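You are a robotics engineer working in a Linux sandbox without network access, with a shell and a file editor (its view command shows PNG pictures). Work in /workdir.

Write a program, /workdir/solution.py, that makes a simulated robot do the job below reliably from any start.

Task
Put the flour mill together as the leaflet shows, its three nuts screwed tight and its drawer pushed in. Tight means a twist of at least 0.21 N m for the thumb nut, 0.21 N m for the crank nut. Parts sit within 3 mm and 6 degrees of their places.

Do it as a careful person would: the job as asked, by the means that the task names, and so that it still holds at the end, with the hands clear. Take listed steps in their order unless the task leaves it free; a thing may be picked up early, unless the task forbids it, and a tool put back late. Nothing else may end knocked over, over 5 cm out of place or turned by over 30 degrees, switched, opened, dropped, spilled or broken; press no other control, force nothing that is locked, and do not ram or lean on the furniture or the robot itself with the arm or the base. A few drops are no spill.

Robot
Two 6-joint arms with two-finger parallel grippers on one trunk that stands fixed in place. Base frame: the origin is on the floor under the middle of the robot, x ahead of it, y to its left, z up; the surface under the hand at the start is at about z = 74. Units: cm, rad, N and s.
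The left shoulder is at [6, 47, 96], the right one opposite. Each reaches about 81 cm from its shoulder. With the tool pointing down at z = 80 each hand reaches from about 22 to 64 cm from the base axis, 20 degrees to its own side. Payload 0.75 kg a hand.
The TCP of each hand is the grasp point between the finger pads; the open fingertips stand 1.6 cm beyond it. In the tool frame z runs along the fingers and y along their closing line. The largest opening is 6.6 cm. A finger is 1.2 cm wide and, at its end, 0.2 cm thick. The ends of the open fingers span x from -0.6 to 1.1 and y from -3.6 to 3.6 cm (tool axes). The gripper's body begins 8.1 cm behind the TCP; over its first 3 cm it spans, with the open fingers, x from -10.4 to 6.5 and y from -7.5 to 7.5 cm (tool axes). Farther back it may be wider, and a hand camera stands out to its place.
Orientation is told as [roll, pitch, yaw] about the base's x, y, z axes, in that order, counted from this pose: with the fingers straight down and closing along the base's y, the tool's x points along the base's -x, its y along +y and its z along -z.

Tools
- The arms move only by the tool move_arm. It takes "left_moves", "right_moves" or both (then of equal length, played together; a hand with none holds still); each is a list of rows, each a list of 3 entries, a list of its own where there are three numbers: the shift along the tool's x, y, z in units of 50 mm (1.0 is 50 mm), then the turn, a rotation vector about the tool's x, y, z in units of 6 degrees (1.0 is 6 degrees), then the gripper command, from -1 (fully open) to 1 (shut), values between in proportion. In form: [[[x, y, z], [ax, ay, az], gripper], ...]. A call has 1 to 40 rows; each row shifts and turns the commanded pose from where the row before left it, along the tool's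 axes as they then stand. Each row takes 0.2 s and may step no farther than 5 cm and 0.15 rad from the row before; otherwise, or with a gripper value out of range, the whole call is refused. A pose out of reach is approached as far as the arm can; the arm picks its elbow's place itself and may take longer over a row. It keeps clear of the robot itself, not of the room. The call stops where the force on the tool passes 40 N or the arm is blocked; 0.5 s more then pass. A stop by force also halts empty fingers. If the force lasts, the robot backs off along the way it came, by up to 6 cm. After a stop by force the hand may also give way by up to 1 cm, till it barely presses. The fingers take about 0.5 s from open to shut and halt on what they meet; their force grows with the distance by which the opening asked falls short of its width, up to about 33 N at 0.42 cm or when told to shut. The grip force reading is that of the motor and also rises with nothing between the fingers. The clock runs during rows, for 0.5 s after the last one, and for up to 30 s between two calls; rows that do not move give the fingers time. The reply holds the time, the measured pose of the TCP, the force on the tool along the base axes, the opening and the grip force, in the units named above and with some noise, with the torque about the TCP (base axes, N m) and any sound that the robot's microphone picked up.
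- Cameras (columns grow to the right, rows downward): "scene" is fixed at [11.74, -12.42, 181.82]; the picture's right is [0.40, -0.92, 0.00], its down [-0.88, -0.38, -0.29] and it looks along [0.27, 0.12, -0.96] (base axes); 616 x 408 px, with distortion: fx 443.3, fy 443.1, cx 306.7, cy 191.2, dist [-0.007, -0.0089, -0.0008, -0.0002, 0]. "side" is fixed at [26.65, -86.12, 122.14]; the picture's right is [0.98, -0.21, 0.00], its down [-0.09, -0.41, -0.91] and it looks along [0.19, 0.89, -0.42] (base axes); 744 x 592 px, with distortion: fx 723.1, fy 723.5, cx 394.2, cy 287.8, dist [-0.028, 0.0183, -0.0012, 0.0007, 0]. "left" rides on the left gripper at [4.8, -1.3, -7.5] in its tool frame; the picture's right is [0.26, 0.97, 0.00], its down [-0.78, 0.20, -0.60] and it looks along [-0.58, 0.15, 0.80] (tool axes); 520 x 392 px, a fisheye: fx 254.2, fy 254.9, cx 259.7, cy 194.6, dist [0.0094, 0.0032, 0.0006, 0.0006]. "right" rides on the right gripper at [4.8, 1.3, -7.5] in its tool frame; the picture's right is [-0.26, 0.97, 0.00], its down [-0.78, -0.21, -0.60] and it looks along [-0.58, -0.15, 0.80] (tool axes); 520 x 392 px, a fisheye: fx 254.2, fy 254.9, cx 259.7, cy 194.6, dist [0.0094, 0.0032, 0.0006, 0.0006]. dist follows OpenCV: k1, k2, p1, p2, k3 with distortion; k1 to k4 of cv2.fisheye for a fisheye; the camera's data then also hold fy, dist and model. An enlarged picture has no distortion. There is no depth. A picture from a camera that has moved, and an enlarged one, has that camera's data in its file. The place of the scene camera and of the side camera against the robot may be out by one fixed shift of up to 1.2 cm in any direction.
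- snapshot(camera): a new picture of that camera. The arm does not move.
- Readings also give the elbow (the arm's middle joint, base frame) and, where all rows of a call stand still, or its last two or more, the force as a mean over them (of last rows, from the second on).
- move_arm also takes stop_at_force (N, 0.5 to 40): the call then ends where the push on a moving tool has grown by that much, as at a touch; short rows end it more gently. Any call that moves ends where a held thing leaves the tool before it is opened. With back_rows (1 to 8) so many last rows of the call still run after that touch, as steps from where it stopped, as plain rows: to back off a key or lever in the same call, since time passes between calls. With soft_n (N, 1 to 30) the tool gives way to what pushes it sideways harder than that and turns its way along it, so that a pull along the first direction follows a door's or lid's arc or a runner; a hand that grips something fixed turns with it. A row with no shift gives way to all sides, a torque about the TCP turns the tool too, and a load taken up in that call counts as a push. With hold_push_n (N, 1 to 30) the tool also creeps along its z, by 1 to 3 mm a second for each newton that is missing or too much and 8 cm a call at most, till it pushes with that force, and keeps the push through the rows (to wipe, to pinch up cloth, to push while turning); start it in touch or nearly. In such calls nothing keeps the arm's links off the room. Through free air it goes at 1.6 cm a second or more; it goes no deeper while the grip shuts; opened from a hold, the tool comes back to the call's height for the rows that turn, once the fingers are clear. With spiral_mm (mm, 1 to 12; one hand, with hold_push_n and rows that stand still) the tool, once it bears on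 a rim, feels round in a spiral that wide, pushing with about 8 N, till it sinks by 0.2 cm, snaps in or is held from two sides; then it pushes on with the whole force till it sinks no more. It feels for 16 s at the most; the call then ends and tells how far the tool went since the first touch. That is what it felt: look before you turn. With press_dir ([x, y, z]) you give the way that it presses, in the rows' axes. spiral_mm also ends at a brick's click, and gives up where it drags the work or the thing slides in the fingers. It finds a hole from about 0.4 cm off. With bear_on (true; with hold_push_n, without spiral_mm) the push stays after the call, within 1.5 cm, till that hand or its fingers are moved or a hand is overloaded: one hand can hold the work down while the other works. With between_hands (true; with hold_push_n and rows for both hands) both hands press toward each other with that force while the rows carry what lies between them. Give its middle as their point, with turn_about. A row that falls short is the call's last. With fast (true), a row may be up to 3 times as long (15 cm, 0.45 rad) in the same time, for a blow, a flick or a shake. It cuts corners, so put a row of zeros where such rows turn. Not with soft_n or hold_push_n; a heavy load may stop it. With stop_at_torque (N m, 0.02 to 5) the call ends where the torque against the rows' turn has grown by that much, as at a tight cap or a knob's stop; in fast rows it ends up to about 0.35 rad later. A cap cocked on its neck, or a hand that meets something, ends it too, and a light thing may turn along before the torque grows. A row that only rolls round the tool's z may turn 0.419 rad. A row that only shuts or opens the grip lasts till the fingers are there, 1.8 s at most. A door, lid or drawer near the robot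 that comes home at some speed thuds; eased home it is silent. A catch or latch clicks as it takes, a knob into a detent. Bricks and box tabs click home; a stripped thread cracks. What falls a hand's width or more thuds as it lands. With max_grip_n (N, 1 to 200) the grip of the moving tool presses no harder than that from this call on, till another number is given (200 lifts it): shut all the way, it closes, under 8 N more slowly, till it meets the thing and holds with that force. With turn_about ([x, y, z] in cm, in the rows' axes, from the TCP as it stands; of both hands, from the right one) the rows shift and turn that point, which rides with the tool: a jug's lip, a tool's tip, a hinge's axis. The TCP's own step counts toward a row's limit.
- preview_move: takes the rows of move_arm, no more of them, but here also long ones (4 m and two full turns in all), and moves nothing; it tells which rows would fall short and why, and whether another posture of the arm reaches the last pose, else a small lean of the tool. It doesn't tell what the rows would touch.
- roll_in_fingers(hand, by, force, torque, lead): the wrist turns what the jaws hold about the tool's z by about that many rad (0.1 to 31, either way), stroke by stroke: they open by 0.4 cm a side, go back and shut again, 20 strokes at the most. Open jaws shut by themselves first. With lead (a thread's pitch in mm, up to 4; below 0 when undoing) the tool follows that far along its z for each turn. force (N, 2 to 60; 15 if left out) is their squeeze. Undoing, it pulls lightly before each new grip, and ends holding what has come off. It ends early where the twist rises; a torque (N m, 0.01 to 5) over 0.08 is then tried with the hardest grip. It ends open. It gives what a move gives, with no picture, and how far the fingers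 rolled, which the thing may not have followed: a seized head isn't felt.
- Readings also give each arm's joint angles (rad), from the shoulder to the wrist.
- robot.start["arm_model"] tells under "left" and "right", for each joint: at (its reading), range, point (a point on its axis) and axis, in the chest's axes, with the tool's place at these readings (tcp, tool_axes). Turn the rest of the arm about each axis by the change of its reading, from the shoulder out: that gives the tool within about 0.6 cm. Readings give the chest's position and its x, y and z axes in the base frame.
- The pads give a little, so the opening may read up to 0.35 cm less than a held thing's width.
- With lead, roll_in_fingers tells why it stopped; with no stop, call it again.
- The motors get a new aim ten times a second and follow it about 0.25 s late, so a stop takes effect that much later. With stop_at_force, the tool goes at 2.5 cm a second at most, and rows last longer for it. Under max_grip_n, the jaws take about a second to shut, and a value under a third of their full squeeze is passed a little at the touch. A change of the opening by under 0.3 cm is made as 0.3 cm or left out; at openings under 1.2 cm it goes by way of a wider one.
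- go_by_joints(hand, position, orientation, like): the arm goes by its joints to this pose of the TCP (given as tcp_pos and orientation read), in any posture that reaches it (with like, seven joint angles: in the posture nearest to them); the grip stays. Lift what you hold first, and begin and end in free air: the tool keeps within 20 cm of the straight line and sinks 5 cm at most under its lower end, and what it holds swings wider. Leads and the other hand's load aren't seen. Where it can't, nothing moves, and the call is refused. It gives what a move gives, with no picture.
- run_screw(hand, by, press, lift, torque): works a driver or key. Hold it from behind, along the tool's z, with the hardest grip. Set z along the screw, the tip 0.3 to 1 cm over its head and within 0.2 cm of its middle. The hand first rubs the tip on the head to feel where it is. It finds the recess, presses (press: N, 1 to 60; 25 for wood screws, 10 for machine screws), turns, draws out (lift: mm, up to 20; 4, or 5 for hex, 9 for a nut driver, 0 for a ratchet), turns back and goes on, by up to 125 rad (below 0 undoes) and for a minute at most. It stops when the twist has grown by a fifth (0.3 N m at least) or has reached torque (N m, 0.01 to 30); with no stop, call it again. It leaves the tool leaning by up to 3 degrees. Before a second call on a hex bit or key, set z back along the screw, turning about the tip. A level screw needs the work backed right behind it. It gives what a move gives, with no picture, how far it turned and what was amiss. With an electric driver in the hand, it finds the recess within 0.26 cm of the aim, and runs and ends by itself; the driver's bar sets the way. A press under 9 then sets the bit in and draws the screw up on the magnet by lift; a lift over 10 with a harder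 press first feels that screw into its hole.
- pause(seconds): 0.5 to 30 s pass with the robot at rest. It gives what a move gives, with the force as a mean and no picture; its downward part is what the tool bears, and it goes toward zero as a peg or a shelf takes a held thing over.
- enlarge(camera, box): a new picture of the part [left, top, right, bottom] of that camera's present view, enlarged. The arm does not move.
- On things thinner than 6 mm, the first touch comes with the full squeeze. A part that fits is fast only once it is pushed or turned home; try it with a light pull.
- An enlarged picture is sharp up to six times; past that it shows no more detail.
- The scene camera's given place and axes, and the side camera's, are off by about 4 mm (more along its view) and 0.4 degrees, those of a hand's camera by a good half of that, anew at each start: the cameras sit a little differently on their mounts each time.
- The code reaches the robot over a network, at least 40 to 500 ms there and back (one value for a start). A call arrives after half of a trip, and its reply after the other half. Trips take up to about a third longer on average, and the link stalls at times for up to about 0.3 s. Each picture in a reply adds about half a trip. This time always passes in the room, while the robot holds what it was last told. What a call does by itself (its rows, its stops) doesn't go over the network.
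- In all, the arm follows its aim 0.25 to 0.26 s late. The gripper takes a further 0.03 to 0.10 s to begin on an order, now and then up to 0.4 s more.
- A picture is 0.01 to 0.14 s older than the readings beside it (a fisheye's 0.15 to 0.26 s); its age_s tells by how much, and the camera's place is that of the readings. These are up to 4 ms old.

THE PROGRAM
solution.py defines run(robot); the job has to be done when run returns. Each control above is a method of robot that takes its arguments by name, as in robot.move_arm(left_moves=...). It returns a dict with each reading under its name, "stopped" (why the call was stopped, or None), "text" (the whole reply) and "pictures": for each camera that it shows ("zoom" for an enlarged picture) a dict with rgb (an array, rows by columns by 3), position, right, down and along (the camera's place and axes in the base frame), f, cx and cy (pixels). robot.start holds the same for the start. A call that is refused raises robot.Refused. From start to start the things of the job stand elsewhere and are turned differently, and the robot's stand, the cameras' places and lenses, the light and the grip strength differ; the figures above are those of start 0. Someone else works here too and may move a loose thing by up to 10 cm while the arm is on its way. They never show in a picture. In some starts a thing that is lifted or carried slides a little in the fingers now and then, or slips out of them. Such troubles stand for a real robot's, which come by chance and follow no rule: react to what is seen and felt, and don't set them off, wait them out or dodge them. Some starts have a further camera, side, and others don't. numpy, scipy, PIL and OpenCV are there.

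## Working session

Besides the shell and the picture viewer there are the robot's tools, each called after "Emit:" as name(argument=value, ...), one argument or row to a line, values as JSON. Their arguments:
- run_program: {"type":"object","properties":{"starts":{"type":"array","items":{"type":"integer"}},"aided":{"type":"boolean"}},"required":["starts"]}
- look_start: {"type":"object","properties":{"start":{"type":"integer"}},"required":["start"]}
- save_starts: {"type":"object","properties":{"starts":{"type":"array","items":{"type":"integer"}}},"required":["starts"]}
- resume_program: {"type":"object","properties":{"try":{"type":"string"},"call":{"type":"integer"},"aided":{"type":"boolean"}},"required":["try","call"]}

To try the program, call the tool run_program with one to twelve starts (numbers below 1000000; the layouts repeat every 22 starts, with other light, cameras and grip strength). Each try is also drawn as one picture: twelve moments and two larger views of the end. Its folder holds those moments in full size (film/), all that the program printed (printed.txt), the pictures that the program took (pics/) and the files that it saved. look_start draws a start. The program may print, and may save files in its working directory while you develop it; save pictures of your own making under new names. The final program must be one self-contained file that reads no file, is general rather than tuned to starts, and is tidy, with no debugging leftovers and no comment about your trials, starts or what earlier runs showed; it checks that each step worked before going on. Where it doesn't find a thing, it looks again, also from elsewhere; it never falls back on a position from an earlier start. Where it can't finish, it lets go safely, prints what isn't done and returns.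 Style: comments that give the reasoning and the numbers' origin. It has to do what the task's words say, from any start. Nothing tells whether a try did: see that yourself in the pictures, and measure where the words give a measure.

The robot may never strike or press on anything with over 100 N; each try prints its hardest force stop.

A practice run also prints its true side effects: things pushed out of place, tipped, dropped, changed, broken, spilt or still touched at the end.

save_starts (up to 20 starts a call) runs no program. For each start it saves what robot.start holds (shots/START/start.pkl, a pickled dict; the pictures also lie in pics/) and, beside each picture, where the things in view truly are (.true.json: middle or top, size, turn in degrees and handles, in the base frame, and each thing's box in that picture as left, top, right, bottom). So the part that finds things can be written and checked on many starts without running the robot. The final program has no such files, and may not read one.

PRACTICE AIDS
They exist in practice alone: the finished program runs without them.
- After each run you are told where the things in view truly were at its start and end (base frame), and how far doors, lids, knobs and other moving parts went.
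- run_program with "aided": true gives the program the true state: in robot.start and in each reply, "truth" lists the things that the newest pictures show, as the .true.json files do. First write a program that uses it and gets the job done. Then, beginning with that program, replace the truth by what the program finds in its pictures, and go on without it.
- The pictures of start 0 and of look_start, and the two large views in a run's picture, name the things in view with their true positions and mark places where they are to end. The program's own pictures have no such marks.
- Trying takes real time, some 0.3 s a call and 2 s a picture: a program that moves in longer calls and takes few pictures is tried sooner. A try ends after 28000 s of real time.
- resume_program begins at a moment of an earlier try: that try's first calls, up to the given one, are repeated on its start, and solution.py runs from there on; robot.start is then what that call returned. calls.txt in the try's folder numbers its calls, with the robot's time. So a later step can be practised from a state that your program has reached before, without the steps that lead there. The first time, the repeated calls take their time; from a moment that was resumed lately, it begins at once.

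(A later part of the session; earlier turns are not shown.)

Emit:
run_program(
  starts=[68,70,71,76,77,78,80,81,82,85,86,87],
  aided=true,
)

```text
start 68: the program ran to its end; ended at 1264 s after 876 calls; force stops 0; side effects: none; picture: runs/050_start68/film.png
truly, at the start (base frame, cm): flour mill base middle [45.9, -8.0, 83.5], turned -90.0 degrees; flour drawer middle [32.9, -53.2, 76.2], turned -14.0 degrees; bushing middle [53.5, 30.0, 76.9], turned -92.0 degrees; bushing middle [53.3, 24.0, 76.9], turned -92.0 degrees; spindle middle [59.9, 13.7, 82.1], turned -92.0 degrees; cone burr middle [52.5, 16.5, 77.6], turned -92.0 degrees; burr housing middle [45.3, -50.8, 76.3], turned -67.0 degrees; hopper middle [41.8, -33.0, 76.6], turned 43.0 degrees; spacer middle [61.0, 29.7, 80.4], turned -92.0 degrees; spacer middle [60.8, 23.7, 80.4], turned -92.0 degrees; bridge bar middle [45.8, 24.3, 77.2], turned -92.0 degrees; crank middle [32.0, -14.7, 76.9], turned -1.0 degrees; thumb nut middle [33.9, -8.2, 74.7], turned -130.0 degrees; thumb nut middle [60.8, 3.4, 74.7], turned -34.0 degrees; crank nut middle [45.8, 12.3, 77.3], turned 88.0 degrees; flour mill leaflet middle [64.9, -27.0, 87.3], turned -90.0 degrees
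truly, at the end (base frame, cm): flour mill base middle [45.9, -8.0, 83.5], turned -90.0 degrees; flour drawer middle [43.7, -8.0, 77.4], turned -90.0 degrees; bushing middle [45.9, -8.0, 80.7], turned -1.0 degrees; bushing middle [45.8, -8.1, 91.4], turned -43.0 degrees; spindle middle [45.8, -8.1, 87.7], turned -138.0 degrees; cone burr middle [45.8, -8.1, 83.8], turned 132.0 degrees; burr housing middle [45.8, -8.1, 83.1], turned 90.0 degrees; hopper middle [45.8, -8.1, 87.4], turned 150.0 degrees; spacer middle [45.9, -2.4, 86.0], turned -20.0 degrees; spacer middle [45.9, -13.7, 86.0], turned -136.0 degrees; bridge bar middle [45.9, -8.1, 90.9], turned -90.0 degrees; crank middle [42.0, -11.5, 95.1], turned -138.0 degrees; thumb nut middle [45.9, -2.4, 92.7], turned -157.0 degrees; thumb nut middle [45.9, -13.6, 92.7], turned -103.0 degrees; crank nut middle [45.7, -8.2, 96.3], turned 151.0 degrees; pusher middle [36.1, -68.8, 79.6], turned -90.0 degrees
The mill is put together.
calls 876 clock 1263.6 cpu 121

start 70: the program ran to its end; ended at 1167 s after 892 calls; force stops 0; side effects: none; picture: runs/050_start70/film.png
truly, at the start (base frame, cm): flour mill base middle [51.4, 9.4, 83.5], turned -93.0 degrees; flour drawer middle [37.8, -22.0, 76.2], turned 23.0 degrees; bushing middle [45.3, 47.7, 76.9], turned -88.0 degrees; bushing middle [45.5, 41.8, 76.9], turned -88.0 degrees; spindle middle [52.9, 32.1, 82.1], turned -88.0 degrees; cone burr middle [45.3, 34.2, 77.6], turned -88.0 degrees; burr housing middle [38.1, 6.1, 76.3], turned -101.0 degrees; hopper middle [51.8, -16.7, 76.6], turned 25.0 degrees; spacer middle [52.8, 48.1, 80.4], turned -88.0 degrees; spacer middle [53.0, 42.1, 80.4], turned -88.0 degrees; bridge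 bar middle [38.0, 41.4, 77.2], turned -88.0 degrees; crank middle [40.4, -39.9, 76.9], turned 50.0 degrees; thumb nut middle [39.4, -9.8, 74.7], turned 86.0 degrees; thumb nut middle [45.9, 21.5, 74.7], turned 80.0 degrees; crank nut middle [39.0, 29.5, 77.3], turned 92.0 degrees; flour mill leaflet middle [69.9, -12.0, 87.3], turned -90.0 degrees
truly, at the end (base frame, cm): flour mill base middle [47.3, 6.2, 83.5], turned -91.0 degrees; flour drawer middle [45.1, 6.3, 77.4], turned -91.0 degrees; bushing middle [47.3, 6.2, 80.7], turned -1.0 degrees; bushing middle [47.4, 6.1, 91.1], turned 156.0 degrees; spindle middle [47.3, 6.1, 87.7], turned -133.0 degrees; cone burr middle [47.3, 6.1, 83.8], turned 137.0 degrees; burr housing middle [47.3, 6.2, 83.1], turned -91.0 degrees; hopper middle [47.3, 6.1, 87.4], turned 90.0 degrees; spacer middle [47.4, 11.7, 86.0], turned 165.0 degrees; spacer middle [57.6, -1.2, 74.8], turned 152.0 degrees; bridge bar middle [47.3, 6.1, 90.7], turned 89.0 degrees; crank middle [51.1, 2.6, 95.0], turned -43.0 degrees; thumb nut middle [47.2, 0.6, 92.7], turned 154.0 degrees; thumb nut middle [47.4, 11.8, 92.7], turned 141.0 degrees; crank nut middle [47.5, 6.0, 96.3], turned -15.0 degrees; pusher middle [41.1, -53.8, 79.6], turned -90.0 degrees
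The mill is put together.
calls 892 clock 1167.4 cpu 149

start 71: the program ran to its end; ended at 1189 s after 849 calls; force stops 0; side effects: none; picture: runs/050_start71/film.png
truly, at the start (base frame, cm): flour mill base middle [47.0, -11.5, 83.5], turned -90.0 degrees; flour drawer middle [41.0, -56.5, 76.2], turned -149.0 degrees; bushing middle [40.1, 27.5, 76.9], turned -84.0 degrees; bushing middle [40.7, 21.5, 76.9], turned -84.0 degrees; spindle middle [48.6, 12.3, 82.1], turned -84.0 degrees; cone burr middle [40.9, 14.0, 77.6], turned -84.0 degrees; burr housing middle [32.4, -14.0, 76.3], turned 118.0 degrees; hopper middle [47.5, -29.2, 76.6], turned -92.0 degrees; spacer middle [47.5, 28.2, 80.4], turned -84.0 degrees; spacer middle [48.1, 22.3, 80.4], turned -84.0 degrees; bridge bar middle [33.2, 20.7, 77.2], turned -84.0 degrees; crank middle [36.1, -31.9, 76.9], turned -74.0 degrees; thumb nut middle [35.2, -1.0, 74.7], turned 69.0 degrees; thumb nut middle [43.1, 0.8, 74.7], turned 65.0 degrees; crank nut middle [34.9, 8.9, 77.3], turned 96.0 degrees; mill parts board middle [41.0, 18.5, 76.0], turned -84.0 degrees
truly, at the end (base frame, cm): flour mill base middle [45.6, -9.9, 83.5], turned -79.0 degrees; flour drawer middle [43.4, -10.3, 77.4], turned -79.0 degrees; bushing middle [45.7, -9.8, 91.4], turned 149.0 degrees; bushing middle [45.6, -9.9, 80.7], turned -78.0 degrees; spindle middle [45.7, -9.9, 87.7], turned 132.0 degrees; cone burr middle [45.6, -9.9, 83.8], turned -138.0 degrees; burr housing middle [45.5, -9.9, 83.1], turned -79.0 degrees; hopper middle [45.5, -9.8, 87.4], turned 127.0 degrees; spacer middle [44.5, -4.4, 86.0], turned 116.0 degrees; spacer middle [46.8, -15.4, 86.0], turned 15.0 degrees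; bridge bar middle [45.7, -9.9, 90.9], turned -79.0 degrees; crank middle [49.5, -6.4, 95.1], turned 42.0 degrees; thumb nut middle [44.5, -4.4, 92.7], turned 18.0 degrees; thumb nut middle [46.7, -15.4, 92.7], turned -103.0 degrees; crank nut middle [45.8, -9.7, 96.3], turned 131.0 degrees; pusher middle [36.1, -73.8, 79.6], turned -90.0 degrees
The mill is put together.
calls 849 clock 1189.0 cpu 156

start 76: the program ran to its end; ended at 1320 s after 1070 calls; force stops 0; side effects: none; picture: runs/050_start76/film.png
truly, at the start (base frame, cm): flour mill base middle [47.0, -4.9, 83.5], turned 93.0 degrees; flour drawer middle [39.9, -58.8, 76.2], turned -13.0 degrees; bushing middle [52.0, 28.4, 76.9], turned -97.0 degrees; bushing middle [51.2, 22.5, 76.9], turned -97.0 degrees; spindle middle [56.9, 11.7, 82.1], turned -97.0 degrees; cone burr middle [49.8, 15.1, 77.6], turned -97.0 degrees; burr housing middle [40.5, -41.8, 76.3], turned 178.0 degrees; hopper middle [48.0, -23.1, 76.6], turned -103.0 degrees; spacer middle [59.4, 27.5, 80.4], turned -97.0 degrees; spacer middle [58.7, 21.5, 80.4], turned -97.0 degrees; bridge bar middle [43.8, 23.4, 77.2], turned -97.0 degrees; crank middle [54.5, -49.6, 76.9], turned 89.0 degrees; thumb nut middle [36.4, -9.6, 74.7], turned 76.0 degrees; thumb nut middle [35.8, -28.4, 74.7], turned -35.0 degrees; crank nut middle [42.8, 11.5, 77.3], turned 83.0 degrees; mill parts board middle [50.9, 19.5, 76.0], turned -97.0 degrees
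truly, at the end (base frame, cm): flour mill base middle [46.8, -6.0, 83.5], turned 9.0 degrees; flour drawer middle [47.1, -8.2, 77.4], turned 9.0 degrees; bushing middle [46.8, -6.1, 80.7], turned -76.0 degrees; bushing middle [46.9, -5.9, 91.4], turned -46.0 degrees; spindle middle [46.9, -6.0, 87.7], turned -139.0 degrees; cone burr middle [46.8, -6.1, 83.8], turned 131.0 degrees; burr housing middle [46.8, -6.1, 83.1], turned 9.0 degrees; hopper middle [46.8, -6.2, 87.4], turned -108.0 degrees; spacer middle [52.4, -5.2, 86.0], turned -67.0 degrees; spacer middle [41.3, -6.9, 86.0], turned -83.0 degrees; bridge bar middle [46.9, -6.0, 90.9], turned 9.0 degrees; crank middle [50.7, -2.5, 95.0], turned 41.0 degrees; thumb nut middle [41.3, -6.9, 92.7], turned -162.0 degrees; thumb nut middle [52.3, -5.2, 92.7], turned 82.0 degrees; crank nut middle [47.0, -5.8, 96.3], turned 144.0 degrees; pusher middle [41.1, -73.8, 79.6], turned -90.0 degrees
Stopped: the drawer does not go home. Not done: drawer.
calls 1070 clock 1319.5 cpu 153

start 77: the program ran to its end; ended at 922 s after 521 calls; force stops 0; side effects: none; picture: runs/050_start77/film.png
truly, at the start (base frame, cm): flour mill base middle [51.1, -12.0, 83.5], turned -90.0 degrees; flour drawer middle [50.7, -49.5, 76.2], turned -151.0 degrees; bushing middle [46.2, 27.5, 76.9], turned -83.0 degrees; bushing middle [46.9, 21.5, 76.9], turned -83.0 degrees; spindle middle [55.1, 12.4, 82.1], turned -83.0 degrees; cone burr middle [47.3, 14.0, 77.6], turned -83.0 degrees; burr housing middle [37.0, -38.7, 76.3], turned -62.0 degrees; hopper middle [52.8, -32.8, 76.6], turned 60.0 degrees; spacer middle [53.7, 28.3, 80.4], turned -83.0 degrees; spacer middle [54.4, 22.4, 80.4], turned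 -83.0 degrees; bridge bar middle [39.5, 20.6, 77.2], turned -83.0 degrees; crank middle [37.4, -19.5, 76.9], turned 137.0 degrees; thumb nut middle [46.6, 0.9, 74.7], turned 122.0 degrees; thumb nut middle [36.0, -7.4, 74.7], turned 178.0 degrees; crank nut middle [41.4, 8.8, 77.3], turned 97.0 degrees; mill parts board middle [47.3, 18.5, 76.0], turned -83.0 degrees
truly, at the end (base frame, cm): flour mill base middle [50.9, -5.9, 83.5], turned -92.0 degrees; flour drawer middle [50.7, -49.5, 76.2], turned -151.0 degrees; bushing middle [50.8, -5.9, 80.7], turned -165.0 degrees; bushing middle [46.9, 21.5, 76.9], turned -83.0 degrees; spindle middle [50.9, -5.9, 87.6], turned -136.0 degrees; cone burr middle [50.8, -5.9, 83.8], turned 44.0 degrees; burr housing middle [50.8, -5.9, 83.1], turned 88.0 degrees; hopper middle [50.8, -6.0, 87.4], turned 122.0 degrees; spacer middle [61.6, -2.1, 74.8], turned -57.0 degrees; spacer middle [50.6, -11.5, 86.0], turned -122.0 degrees; bridge bar middle [39.5, 20.6, 77.2], turned -83.0 degrees; crank middle [37.4, -19.5, 76.9], turned 137.0 degrees; thumb nut middle [40.6, -12.3, 74.7], turned 62.0 degrees; thumb nut middle [36.0, -7.4, 74.7], turned 178.0 degrees; crank nut middle [41.4, 8.8, 77.3], turned 97.0 degrees; pusher middle [41.1, -73.8, 79.6], turned -90.0 degrees
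Stopped: no hand can get at the bridge. Not done: bridge, upper bushing, first thumb nut, second thumb nut, crank, crank nut, drawer.
calls 521 clock 921.6 cpu 145

start 78: the program ran to its end; ended at 998 s after 670 calls; force stops 0; side effects: none; picture: runs/050_start78/film.png
truly, at the start (base frame, cm): flour mill base middle [56.1, 3.0, 83.5], turned -90.0 degrees; flour drawer middle [50.7, -40.5, 76.2], turned 30.0 degrees; bushing middle [54.4, 42.8, 76.9], turned -98.0 degrees; bushing middle [53.6, 36.9, 76.9], turned -98.0 degrees; spindle middle [59.1, 26.0, 82.1], turned -98.0 degrees; cone burr middle [52.0, 29.5, 77.6], turned -98.0 degrees; burr housing middle [42.9, -22.4, 76.3], turned -69.0 degrees; hopper middle [56.2, -23.6, 76.6], turned 79.0 degrees; spacer middle [61.9, 41.7, 80.4], turned -98.0 degrees; spacer middle [61.0, 35.8, 80.4], turned -98.0 degrees; bridge bar middle [46.2, 37.9, 77.2], turned -98.0 degrees; crank middle [41.8, -1.3, 76.9], turned 179.0 degrees; thumb nut middle [41.4, 14.3, 74.7], turned 160.0 degrees; thumb nut middle [39.7, 3.8, 74.7], turned 150.0 degrees; crank nut middle [45.0, 26.0, 77.3], turned 82.0 degrees; mill parts board middle [53.2, 33.9, 76.0], turned -98.0 degrees
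truly, at the end (base frame, cm): flour mill base middle [53.4, 1.9, 83.5], turned -109.0 degrees; flour drawer middle [50.7, -40.5, 76.2], turned 30.0 degrees; bushing middle [53.5, 1.9, 80.7], turned -41.0 degrees; bushing middle [53.5, 1.9, 91.3], turned -19.0 degrees; spindle middle [53.5, 1.9, 87.6], turned -45.0 degrees; cone burr middle [53.5, 1.9, 83.8], turned -44.0 degrees; burr housing middle [53.5, 1.9, 83.1], turned -109.0 degrees; hopper middle [53.5, 1.9, 87.4], turned 163.0 degrees; spacer middle [55.3, 7.2, 86.0], turned -79.0 degrees; spacer middle [51.6, -3.4, 86.0], turned -171.0 degrees; bridge bar middle [53.5, 2.0, 90.9], turned -109.0 degrees; crank middle [48.2, -10.5, 76.9], turned 159.0 degrees; thumb nut middle [55.2, 7.2, 92.7], turned -99.0 degrees; thumb nut middle [51.6, -3.4, 92.7], turned -147.0 degrees; crank nut middle [45.0, 26.0, 77.3], turned 82.0 degrees; pusher middle [46.1, -58.8, 79.6], turned -90.0 degrees
Stopped: no hand can get at the crank. Not done: crank, crank nut, drawer.
calls 670 clock 997.5 cpu 107

start 80: the program ran to its end; ended at 1046 s after 785 calls; force stops 0; side effects: none; picture: runs/050_start80/film.png
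truly, at the start (base frame, cm): flour mill base middle [44.4, -4.6, 83.5], turned -90.0 degrees; flour drawer middle [44.4, -50.2, 76.2], turned -175.0 degrees; bushing middle [49.4, 36.0, 76.9], turned -79.0 degrees; bushing middle [50.6, 30.1, 76.9], turned -79.0 degrees; spindle middle [59.4, 21.6, 82.1], turned -79.0 degrees; cone burr middle [51.5, 22.6, 77.6], turned -79.0 degrees; burr housing middle [30.6, -24.8, 76.3], turned 94.0 degrees; hopper middle [41.6, -22.0, 76.6], turned 180.0 degrees; spacer middle [56.8, 37.4, 80.4], turned -79.0 degrees; spacer middle [58.0, 31.5, 80.4], turned -79.0 degrees; bridge bar middle [43.2, 28.7, 77.2], turned -79.0 degrees; crank middle [32.0, -51.5, 76.9], turned 114.0 degrees; thumb nut middle [33.2, -9.3, 74.7], turned -72.0 degrees; thumb nut middle [32.9, 6.3, 74.7], turned -110.0 degrees; crank nut middle [46.0, 17.0, 77.3], turned 101.0 degrees; flour mill leaflet middle [63.6, -20.1, 87.3], turned -89.0 degrees
truly, at the end (base frame, cm): flour mill base middle [44.4, -4.6, 83.5], turned -90.0 degrees; flour drawer middle [42.2, -4.5, 77.4], turned -90.0 degrees; bushing middle [44.4, -4.6, 80.7], turned 16.0 degrees; bushing middle [44.3, -4.7, 91.4], turned -30.0 degrees; spindle middle [44.3, -4.7, 87.7], turned -137.0 degrees; cone burr middle [44.4, -4.7, 83.8], turned -137.0 degrees; burr housing middle [44.4, -4.7, 83.1], turned -90.0 degrees; hopper middle [44.4, -4.6, 87.4], turned -144.0 degrees; spacer middle [44.4, 0.9, 86.0], turned 2.0 degrees; spacer middle [44.4, -10.3, 86.0], turned 52.0 degrees; bridge bar middle [44.4, -4.7, 90.9], turned 90.0 degrees; crank middle [40.6, -8.2, 95.1], turned -137.0 degrees; thumb nut middle [44.4, -10.2, 92.7], turned 8.0 degrees; thumb nut middle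 [44.4, 1.0, 92.7], turned -8.0 degrees; crank nut middle [44.2, -4.8, 96.3], turned 150.0 degrees; pusher middle [36.1, -63.8, 79.6], turned -90.0 degrees
The mill is put together.
calls 785 clock 1045.6 cpu 112

start 81: the program ran to its end; ended at 943 s after 730 calls; force stops 0; side effects: none; picture: runs/050_start81/film.png
truly, at the start (base frame, cm): flour mill base middle [54.3, 1.6, 83.5], turned -90.0 degrees; flour drawer middle [45.7, -44.6, 76.2], turned -29.0 degrees; bushing middle [60.1, 38.5, 76.9], turned -92.0 degrees; bushing middle [59.9, 32.5, 76.9], turned -92.0 degrees; spindle middle [66.5, 22.2, 82.1], turned -92.0 degrees; cone burr middle [59.1, 25.0, 77.6], turned -92.0 degrees; burr housing middle [46.9, -19.9, 76.3], turned 93.0 degrees; hopper middle [56.8, -21.2, 76.6], turned -96.0 degrees; spacer middle [67.6, 38.2, 80.4], turned -92.0 degrees; spacer middle [67.4, 32.2, 80.4], turned -92.0 degrees; bridge bar middle [52.4, 32.7, 77.2], turned -92.0 degrees; crank middle [60.2, -34.1, 76.9], turned -92.0 degrees; thumb nut middle [40.4, 4.5, 74.7], turned 142.0 degrees; thumb nut middle [41.0, -3.6, 74.7], turned -167.0 degrees; crank nut middle [52.5, 20.7, 77.3], turned 88.0 degrees; mill parts board middle [59.8, 29.5, 76.0], turned -92.0 degrees
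truly, at the end (base frame, cm): flour mill base middle [54.3, 1.6, 83.5], turned -90.0 degrees; flour drawer middle [52.1, 1.6, 77.4], turned -90.0 degrees; bushing middle [54.3, 1.6, 80.7], turned 3.0 degrees; bushing middle [54.4, 1.5, 91.4], turned -58.0 degrees; spindle middle [54.4, 1.5, 87.7], turned -44.0 degrees; cone burr middle [54.2, 1.6, 83.8], turned -134.0 degrees; burr housing middle [54.2, 1.6, 83.1], turned -90.0 degrees; hopper middle [54.3, 1.6, 87.4], turned -19.0 degrees; spacer middle [54.3, 7.1, 86.0], turned -118.0 degrees; spacer middle [54.3, -4.1, 86.0], turned -25.0 degrees; bridge bar middle [54.4, 1.5, 90.9], turned -90.0 degrees; crank middle [58.1, -2.0, 95.1], turned -44.0 degrees; thumb nut middle [54.3, 7.2, 92.7], turned 70.0 degrees; thumb nut middle [54.3, -4.0, 92.7], turned -91.0 degrees; crank nut middle [54.5, 1.4, 96.3], turned 165.0 degrees; pusher middle [46.1, -63.8, 79.6], turned -90.0 degrees
The mill is put together.
calls 730 clock 943.4 cpu 104

start 82: the program ran to its end; ended at 899 s after 662 calls; force stops 0; side effects: fm nut0 on the floor; picture: runs/050_start82/film.png
truly, at the start (base frame, cm): flour mill base middle [50.7, -14.6, 83.5], turned -87.0 degrees; flour drawer middle [39.4, -50.7, 76.2], turned 33.0 degrees; bushing middle [51.9, 22.7, 76.9], turned -70.0 degrees; bushing middle [54.0, 17.0, 76.9], turned -70.0 degrees; spindle middle [63.9, 10.0, 82.1], turned -70.0 degrees; cone burr middle [56.0, 9.8, 77.6], turned -70.0 degrees; burr housing middle [38.1, -28.6, 76.3], turned 4.0 degrees; hopper middle [52.3, -33.2, 76.6], turned -80.0 degrees; spacer middle [59.0, 25.2, 80.4], turned -70.0 degrees; spacer middle [61.0, 19.5, 80.4], turned -70.0 degrees; bridge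 bar middle [46.9, 14.5, 77.2], turned -70.0 degrees; crank middle [55.1, -50.4, 76.9], turned 89.0 degrees; thumb nut middle [38.0, -12.9, 74.7], turned -87.0 degrees; thumb nut middle [39.1, -7.1, 74.7], turned 9.0 degrees; crank nut middle [51.4, 3.3, 77.3], turned 110.0 degrees; mill parts board middle [55.0, 14.2, 76.0], turned -70.0 degrees
truly, at the end (base frame, cm): flour mill base middle [43.5, -10.7, 83.5], turned -103.0 degrees; flour drawer middle [39.4, -50.7, 76.2], turned 33.0 degrees; bushing middle [51.9, 22.7, 76.9], turned -70.0 degrees; bushing middle [43.6, -10.7, 80.7], turned -123.0 degrees; spindle middle [43.6, -10.7, 87.6], turned -50.0 degrees; cone burr middle [43.7, -10.7, 83.8], turned 130.0 degrees; burr housing middle [36.9, -20.2, 77.0], turned -36.0 degrees; hopper middle [52.3, -33.2, 76.6], turned -80.0 degrees; spacer middle [59.0, 25.2, 80.4], turned -70.0 degrees; spacer middle [61.0, 19.5, 80.4], turned -70.0 degrees; bridge bar middle [46.9, 14.5, 77.2], turned -70.0 degrees; crank middle [55.1, -50.4, 76.9], turned 89.0 degrees; thumb nut middle [44.2, -29.3, 0.7], turned 61.0 degrees; thumb nut middle [33.9, 18.2, 74.7], turned -127.0 degrees; crank nut middle [51.4, 3.3, 77.3], turned 110.0 degrees; pusher middle [41.1, -73.8, 79.6], turned -90.0 degrees
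Stopped: the housing is not where it was. Not done: burr housing, first spacer, second spacer, hopper, bridge, upper bushing, first thumb nut, second 
calls 662 clock 898.9 cpu 224

start 85: the program ran to its end; ended at 463 s after 341 calls; force stops 0; side effects: none; picture: runs/050_start85/film.png
truly, at the start (base frame, cm): flour mill base middle [57.2, 10.8, 83.5], turned -92.0 degrees; flour drawer middle [45.8, -35.8, 76.2], turned -15.0 degrees; bushing middle [61.7, 46.0, 76.9], turned -95.0 degrees; bushing middle [61.1, 40.0, 76.9], turned -95.0 degrees; spindle middle [67.3, 29.5, 82.1], turned -95.0 degrees; cone burr middle [60.0, 32.6, 77.6], turned -95.0 degrees; burr housing middle [42.2, -18.4, 76.3], turned 100.0 degrees; hopper middle [54.5, -6.1, 76.6], turned 66.0 degrees; spacer middle [69.1, 45.4, 80.4], turned -95.0 degrees; spacer middle [68.6, 39.4, 80.4], turned -95.0 degrees; bridge bar middle [53.7, 40.7, 77.2], turned -95.0 degrees; crank middle [42.4, 7.3, 76.9], turned 28.0 degrees; thumb nut middle [41.9, -4.6, 74.7], turned 101.0 degrees; thumb nut middle [42.0, 17.2, 74.7], turned 78.0 degrees; crank nut middle [53.1, 28.7, 77.3], turned 85.0 degrees; mill parts board middle [60.9, 37.0, 76.0], turned -95.0 degrees
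truly, at the end (base frame, cm): flour mill base middle [56.0, 7.7, 83.5], turned -95.0 degrees; flour drawer middle [45.8, -35.8, 76.2], turned -15.0 degrees; bushing middle [61.7, 46.0, 76.9], turned -95.0 degrees; bushing middle [61.1, 40.0, 76.9], turned -95.0 degrees; spindle middle [67.3, 29.5, 82.1], turned -95.0 degrees; cone burr middle [60.0, 32.6, 77.6], turned -95.0 degrees; burr housing middle [42.2, -18.4, 76.3], turned 100.0 degrees; hopper middle [51.6, -15.4, 76.6], turned 76.0 degrees; spacer middle [69.1, 45.4, 80.4], turned -95.0 degrees; spacer middle [68.6, 39.4, 80.4], turned -95.0 degrees; bridge bar middle [53.7, 40.7, 77.2], turned -95.0 degrees; crank middle [42.4, 7.3, 76.9], turned 28.0 degrees; thumb nut middle [45.0, -8.5, 74.7], turned 84.0 degrees; thumb nut middle [42.0, 17.2, 74.7], turned 78.0 degrees; crank nut middle [53.1, 28.7, 77.3], turned 85.0 degrees; pusher middle [46.1, -53.8, 79.6], turned -90.0 degrees
Stopped: the left arm was stopped: stopped in row 3 (left hand): the arm was blocked; the commanded pose is now the measured one. Not done: lower bush
calls 341 clock 463.0 cpu 102

start 86: the program ran to its end; ended at 1034 s after 782 calls; force stops 0; side effects: none; picture: runs/050_start86/film.png
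truly, at the start (base frame, cm): flour mill base middle [54.2, 2.5, 83.5], turned -90.0 degrees; flour drawer middle [52.8, -48.4, 76.2], turned 171.0 degrees; bushing middle [49.8, 38.1, 76.9], turned -83.0 degrees; bushing middle [50.5, 32.1, 76.9], turned -83.0 degrees; spindle middle [58.6, 23.0, 82.1], turned -83.0 degrees; cone burr middle [50.9, 24.6, 77.6], turned -83.0 degrees; burr housing middle [43.7, -27.5, 76.3], turned -120.0 degrees; hopper middle [57.5, -26.3, 76.6], turned 32.0 degrees; spacer middle [57.3, 39.0, 80.4], turned -83.0 degrees; spacer middle [58.0, 33.0, 80.4], turned -83.0 degrees; bridge bar middle [43.1, 31.3, 77.2], turned -83.0 degrees; crank middle [41.5, -12.0, 76.9], turned 157.0 degrees; thumb nut middle [41.3, -1.7, 74.7], turned 27.0 degrees; thumb nut middle [40.4, 10.1, 74.7], turned 38.0 degrees; crank nut middle [45.0, 19.4, 77.3], turned 97.0 degrees; mill parts board middle [50.9, 29.2, 76.0], turned -83.0 degrees
truly, at the end (base frame, cm): flour mill base middle [54.2, 2.5, 83.5], turned -90.0 degrees; flour drawer middle [52.0, 2.6, 77.4], turned -90.0 degrees; bushing middle [54.2, 2.5, 80.7], turned 4.0 degrees; bushing middle [54.3, 2.4, 91.4], turned -14.0 degrees; spindle middle [54.2, 2.4, 87.7], turned -135.0 degrees; cone burr middle [54.2, 2.5, 83.8], turned -135.0 degrees; burr housing middle [54.2, 2.6, 83.1], turned 89.0 degrees; hopper middle [54.2, 2.5, 87.4], turned 135.0 degrees; spacer middle [54.2, 8.1, 86.0], turned -62.0 degrees; spacer middle [54.2, -3.1, 86.0], turned 27.0 degrees; bridge bar middle [54.3, 2.5, 90.9], turned -90.0 degrees; crank middle [57.9, -1.1, 95.1], turned -45.0 degrees; thumb nut middle [54.2, -3.1, 92.7], turned 69.0 degrees; thumb nut middle [54.2, 8.1, 92.7],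 turned -70.0 degrees; crank nut middle [54.4, 2.4, 96.3], turned -15.0 degrees; pusher middle [46.1, -63.8, 79.6], turned -90.0 degrees
The mill is put together.
calls 782 clock 1033.5 cpu 113

start 87: the program ran to its end; ended at 1235 s after 770 calls; force stops 0; side effects: none; picture: runs/050_start87/film.png
truly, at the start (base frame, cm): flour mill base middle [46.0, -8.9, 83.5], turned -90.0 degrees; flour drawer middle [33.5, -41.8, 76.2], turned 158.0 degrees; bushing middle [43.8, 37.5, 76.9], turned -85.0 degrees; bushing middle [44.4, 31.5, 76.9], turned -85.0 degrees; spindle middle [52.3, 22.2, 82.1], turned -85.0 degrees; cone burr middle [44.6, 24.0, 77.6], turned -85.0 degrees; burr housing middle [34.5, -26.3, 76.3], turned 34.0 degrees; hopper middle [31.5, -8.8, 76.6], turned -94.0 degrees; spacer middle [51.3, 38.2, 80.4], turned -85.0 degrees; spacer middle [51.8, 32.2, 80.4], turned -85.0 degrees; bridge bar middle [36.9, 30.8, 77.2], turned -85.0 degrees; crank middle [46.9, -46.3, 76.9], turned 116.0 degrees; thumb nut middle [36.1, 5.3, 74.7], turned -174.0 degrees; thumb nut middle [54.8, 3.7, 74.7], turned -175.0 degrees; crank nut middle [38.5, 18.9, 77.3], turned 95.0 degrees; mill parts board middle [44.6, 28.5, 76.0], turned -85.0 degrees
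truly, at the end (base frame, cm): flour mill base middle [46.0, -8.9, 83.5], turned -90.0 degrees; flour drawer middle [43.8, -8.9, 77.4], turned -90.0 degrees; bushing middle [46.0, -8.9, 80.7], turned 60.0 degrees; bushing middle [45.9, -9.0, 91.4], turned -2.0 degrees; spindle middle [45.9, -8.9, 87.7], turned -141.0 degrees; cone burr middle [46.0, -8.9, 83.8], turned 129.0 degrees; burr housing middle [46.0, -8.9, 83.1], turned 90.0 degrees; hopper middle [45.9, -8.8, 87.4], turned -32.0 degrees; spacer middle [45.9, -3.3, 86.0], turned -37.0 degrees; spacer middle [46.1, -14.5, 86.0], turned -163.0 degrees; bridge bar middle [46.0, -8.9, 90.9], turned -90.0 degrees; crank middle [42.0, -12.2, 95.1], turned -141.0 degrees; thumb nut middle [46.1, -14.5, 92.7], turned 173.0 degrees; thumb nut middle [46.0, -3.3, 92.7], turned -155.0 degrees; crank nut middle [45.8, -9.1, 96.3], turned -165.0 degrees; pusher middle [36.1, -63.8, 79.6], turned -90.0 degrees
The mill is put together.
calls 770 clock 1234.9 cpu 106
```

```bash
cd /workdir; cat > dev/runsum.sh <<'EOF'
for d in runs/$1_start*; do echo "== $d"; grep -E '!!|base move|aside|front|redness|Stopped|put together|Error|Traceback|^calls|trying again' $d/log.txt | grep -v 'trying again' | cut -c1-110 | sed 's/^ *//; s/Not done: \([a-z ]*\).*/at \1/; s/  */ /g; s/\(redness [-0-9.]* [-0-9.na]\{1,5\}\)[0-9]* \([-0-9.na]\{1,5\}\)[0-9]*/\1 \2/' | tr '\n' ';'; echo; done
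EOF
sh dev/runsum.sh 050
```

```text
== runs/050_start68
front 26.5 fence -58.9 None;redness -1.0 nan nan;redness 1.0 0.023 0.308;redness 1.0 -0.00 0.346;aside burr [37. 3.] 45;aside spacer [37. 3.] 0;!! the left arm was stopped: stopped in row 5 (left hand): the held thing left the tool; the commanded pose is;!! the left arm was stopped: stopped in row 6 (left hand): the held thing left the tool; the commanded pose is;aside thumb nut [37. 6.] 0;!! the crank is not home call 728 clock 1026.9;!! the crank is not home call 728 clock 1026.9;aside drawer [34.01 6. ] 112;The mill is put together.;calls 876 clock 1263.6 cpu 121;
== runs/050_start70
front 31.5 fence -44.9 -54.92236015003719;redness -1.0 nan nan;redness 1.0 0.052 0.429;redness 1.0 -0.02 0.318;base move 3.6 1.0 [ 50.99 5.59 -104.63] [];!! the left arm was stopped: stopped in row 3 (left hand): the arm was blocked; the commanded pose is now the ;redness 1.0 nan nan;redness -1.0 0.053 0.418;redness -1.0 -0.02 0.288;base move 2.8 1.0 [ 50.43 6.36 -74.84] [];!! the base does not slide call 114 clock 181.1;redness 1.0 nan nan;redness -1.0 0.051 0.374;redness -1.0 -0.02 0.353;base move 1.6 1.0 [ 49.57 6.65 -94.94] [];!! the spacer is not seen in its place call 397 clock 536.4;!! the spacer is not where it was call 431 clock 560.2;aside crank [34. 4.89] -90;The mill is put together.;calls 892 clock 1167.4 cpu 149;
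== runs/050_start71
front 45 fence -64.0 None;redness -1.0 nan nan;redness 1.0 -0.00 0.331;redness 1.0 -0.03 0.331;base move 1.9 1.0 [ 45.7 -9.94 -76.54] [];aside bushing [28. -3.] 0;aside housing [ 43. -42.] 45;aside spacer [34. -9.] 0;aside bridge [31. -9.] 112;aside thumb nut [34. -3.] 0;The mill is put together.;calls 849 clock 1189.0 cpu 156;
== runs/050_start76
front 31.0 fence -65.6 None;redness -1.0 -0.02 0.079;redness 1.0 0.322 0.280;redness 1.0 0.366 0.344;base move 37.9 2.6 [43.62 -4.36 54.5 ] [43.42 -8.18 27.92] ['thumb nut'];aside thumb nut [ 34. -18.] 0;base move 25.9 1.1 [45.51 -7.2 21.42] [];base move 20.0 1.0 [47.94 -6.72 8.15] [];aside bridge [34. 9.] 90;!! the thumb nut does not go on call 785 clock 980.5;!! the drawer does not go home call 948 clock 1175.1;!! the drawer does not go home call 971 clock 1202.0;!! the drawer does not go home call 996 clock 1230.4;!! the drawer does not go home call 1020 clock 1258.0;!! the drawer does not go home call 1043 clock 1284.1;!! the drawer does not go home call 1068 clock 1312.4;Stopped: the drawer does not go home. at drawer;calls 1070 clock 1319.5 cpu 153;
== runs/050_start77
front 30.5 fence -56.3 -68.8256209865817;redness 1.0 -0.01 0.370;redness 1.0 -0.00 0.361;redness 1.0 0.035 0.411;base move 4.4 1.5 [ 50.97 -5.52 -89.21] ['thumb nut'];aside thumb nut [ 40. -12.] 0;aside burr [37. 0.] 23;aside housing [ 37. -30.] 135;aside spacer [40. -6.] 0;!! the left arm was stopped: stopped in row 3 (left hand): the held thing left the tool; the commanded pose is;!! no hand can get at the bridge call 519 clock 876.8;!! no hand can get at the bridge call 520 clock 886.2;!! no hand can get at the bridge call 520 clock 886.2;!! no hand can get at the bridge call 520 clock 886.2;!! no hand can get at the bridge call 520 clock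 886.2;!! no hand can get at the bridge call 520 clock 886.2;Stopped: no hand can get at the bridge. at bridge;calls 521 clock 921.6 cpu 145;
== runs/050_start78
front 34.0 fence -46.0 -52.983910063793225;redness 1.0 0.061 0.441;redness 1.0 0.040 0.408;redness 1.0 0.023 0.402;base move 7.6 1.4 [ 55.07 -0.51 -110.57] ['crank'];aside crank [ 53.51 -13.87] 158;!! the left arm was stopped: stopped in row 3 (left hand): the arm was blocked; the commanded pose is now the ;redness -1.0 0.064 0.420;redness -1.0 0.043 0.429;redness -1.0 0.019 0.328;base move 2.2 1.0 [ 54.21 1.21 -115.14] [];aside housing [37. -6.] 90;aside bridge [ 37. -12.] 90;!! no hand can get at the crank call 669 clock 989.6;!! no hand can get at the crank call 669 clock 989.6;!! no hand can get at the crank call 669 clock 989.6;!! no hand can get at the crank call 669 clock 989.6;!! no hand can get at the crank call 669 clock 989.6;!! no hand can get at the crank call 669 clock 989.6;Stopped: no hand can get at the crank. at crank;calls 670 clock 997.5 cpu 107;
== runs/050_start80
front 25.5 fence -57.8 None;redness -1.0 0.074 0.051;redness 1.0 0.016 0.264;redness 1.0 -0.03 0.268;aside housing [ 31. -21.] 90;aside spacer [28. 0.] 0;!! the left arm was stopped: stopped in row 5 (left hand): the held thing left the tool; the commanded pose is;!! the right arm was stopped: stopped in row 5 (right hand): the held thing left the tool; the commanded pose ;The mill is put together.;calls 785 clock 1045.6 cpu 112;
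== runs/050_start81
front 34.0 fence -50.9 -57.86176296288453;redness 1.0 0.008 0.402;redness 1.0 -0.00 0.357;redness 1.0 0.036 0.428;aside housing [ 43. -15.] 45;aside housing [40. 15.] 112;aside spacer [ 37. -12.] 0;aside crank [40. 7.89] -90;The mill is put together.;calls 730 clock 943.4 cpu 104;
== runs/050_start82
front 31.0 fence -57.5 -72.53249118824259;redness -1.0 nan nan;redness 1.0 0.024 0.319;redness 1.0 -0.01 0.384;base move 7.3 2.9 [ 48.9 -13.14 -66.54] [ 45.12 -10.25 -99.77] ['thumb nut'];aside thumb nut [34. 18.] 0;base move 4.3 1.5 [ 44.86 -10.3 -102.23] ['thumb nut'];aside thumb nut [ 34. -12.] 0;!! the thumb nut is not where it was call 127 clock 224.7;redness 1.0 0.333 0.314;redness -1.0 0.026 0.061;redness -1.0 -0.01 0.397;base move 4.4 1.1 [ 45.2 -10.15 -102.36] [];aside burr [37. 3.] 45;!! the right arm was stopped: stopped in row 5 (right hand): the held thing left the tool; the commanded pose ;!! the right arm was stopped: stopped in row 22 (right hand): the held thing left the tool; the commanded pose;aside housing [ 40. -24.] 0;!! the housing is not where it was call 482 clock 684.6;aside housing [37. 6.] 90;!! the housing is not where it was call 531 clock 741.5;aside housing [37. 6.] 90;!! the housing is not where it was call 580 clock 798.5;aside housing [37. 6.] 90;!! the housing is not where it was call 629 clock 856.4;aside housing [37. 6.] 90;!! the housing is not where it was call 661 clock 892.5;Stopped: the housing is not where it was. at burr housing;calls 662 clock 898.9 cpu 224;
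== runs/050_start85
front 36.0 fence -43.2 -52.189967625550366;redness -1.0 nan nan;redness 1.0 -0.00 0.379;redness 1.0 -0.01 0.348;base move 10.1 2.0 [ 52.97 1.09 -122.93] ['thumb nut', 'hopper'];aside hopper [ 52. -24.] 0;!! the hopper is not where it was call 53 clock 90.2;redness 1.0 nan nan;redness -1.0 -0.01 0.372;redness -1.0 -0.02 0.347;base move 9.8 1.6 [ 52.89 1.04 -122.55] ['thumb nut'];aside thumb nut [46. -9.] 0;!! the left arm was stopped: stopped in row 3 (left hand): the arm was blocked; the commanded pose is now the ;redness 1.0 nan nan;redness -1.0 0.0 0.385;redness -1.0 -0.02 0.354;base move 9.2 1.2 [ 54.06 1.95 -116.91] [];!! the left arm was stopped: stopped in row 3 (left hand): the arm was blocked; the commanded pose is now the ;redness 1.0 nan nan;redness -1.0 -0.01 0.381;redness -1.0 -0.02 0.346;base move 9.0 1.2 [ 53.9 1.66 -117.36] [];!! the left arm was stopped: stopped in row 3 (left hand): the arm was blocked; the commanded pose is now the ;redness 1.0 nan nan;redness -1.0 -0.00 0.378;redness -1.0 -0.02 0.320;base move 8.8 1.1 [ 54.51 2.3 -114.3 ] [];!! the left arm was stopped: stopped in row 3 (left hand): the arm was blocked; the commanded pose is now the ;redness 1.0 nan nan;redness -1.0 0.0 0.389;redness -1.0 -0.01 0.326;base move 8.4 1.1 [ 54.3 1.72 -114.62] [];!! the left arm was stopped: stopped in row 3 (left hand): the arm was blocked; the commanded pose is now the ;Stopped: the left arm was stopped: stopped in row 3 (left hand): the arm was blocked; the commanded pose is no;calls 341 clock 463.0 cpu 102;
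== runs/050_start86
front 35.5 fence -55.1 -59.64661892210583;redness -1.0 nan nan;redness 1.0 0.014 0.369;redness 1.0 -0.00 0.318;aside housing [ 55. -15.] 68;aside thumb nut [ 43. -18.] 0;aside housing [43. 0.] 90;aside spacer [43. 0.] 0;aside crank [36.54 5.54] 45;The mill is put together.;calls 782 clock 1033.5 cpu 113;
== runs/050_start87
front 25.5 fence -51.8 None;redness -1.0 nan nan;redness 1.0 0.008 0.313;redness 1.0 -0.00 0.337;aside bushing [43. 6.] 0;aside burr [34. 0.] 23;aside spacer [43. 3.] 0;!! the hopper is not where it was call 381 clock 631.0;aside bridge [31. -3.] 112;The mill is put together.;calls 770 clock 1234.9 cpu 106;
```

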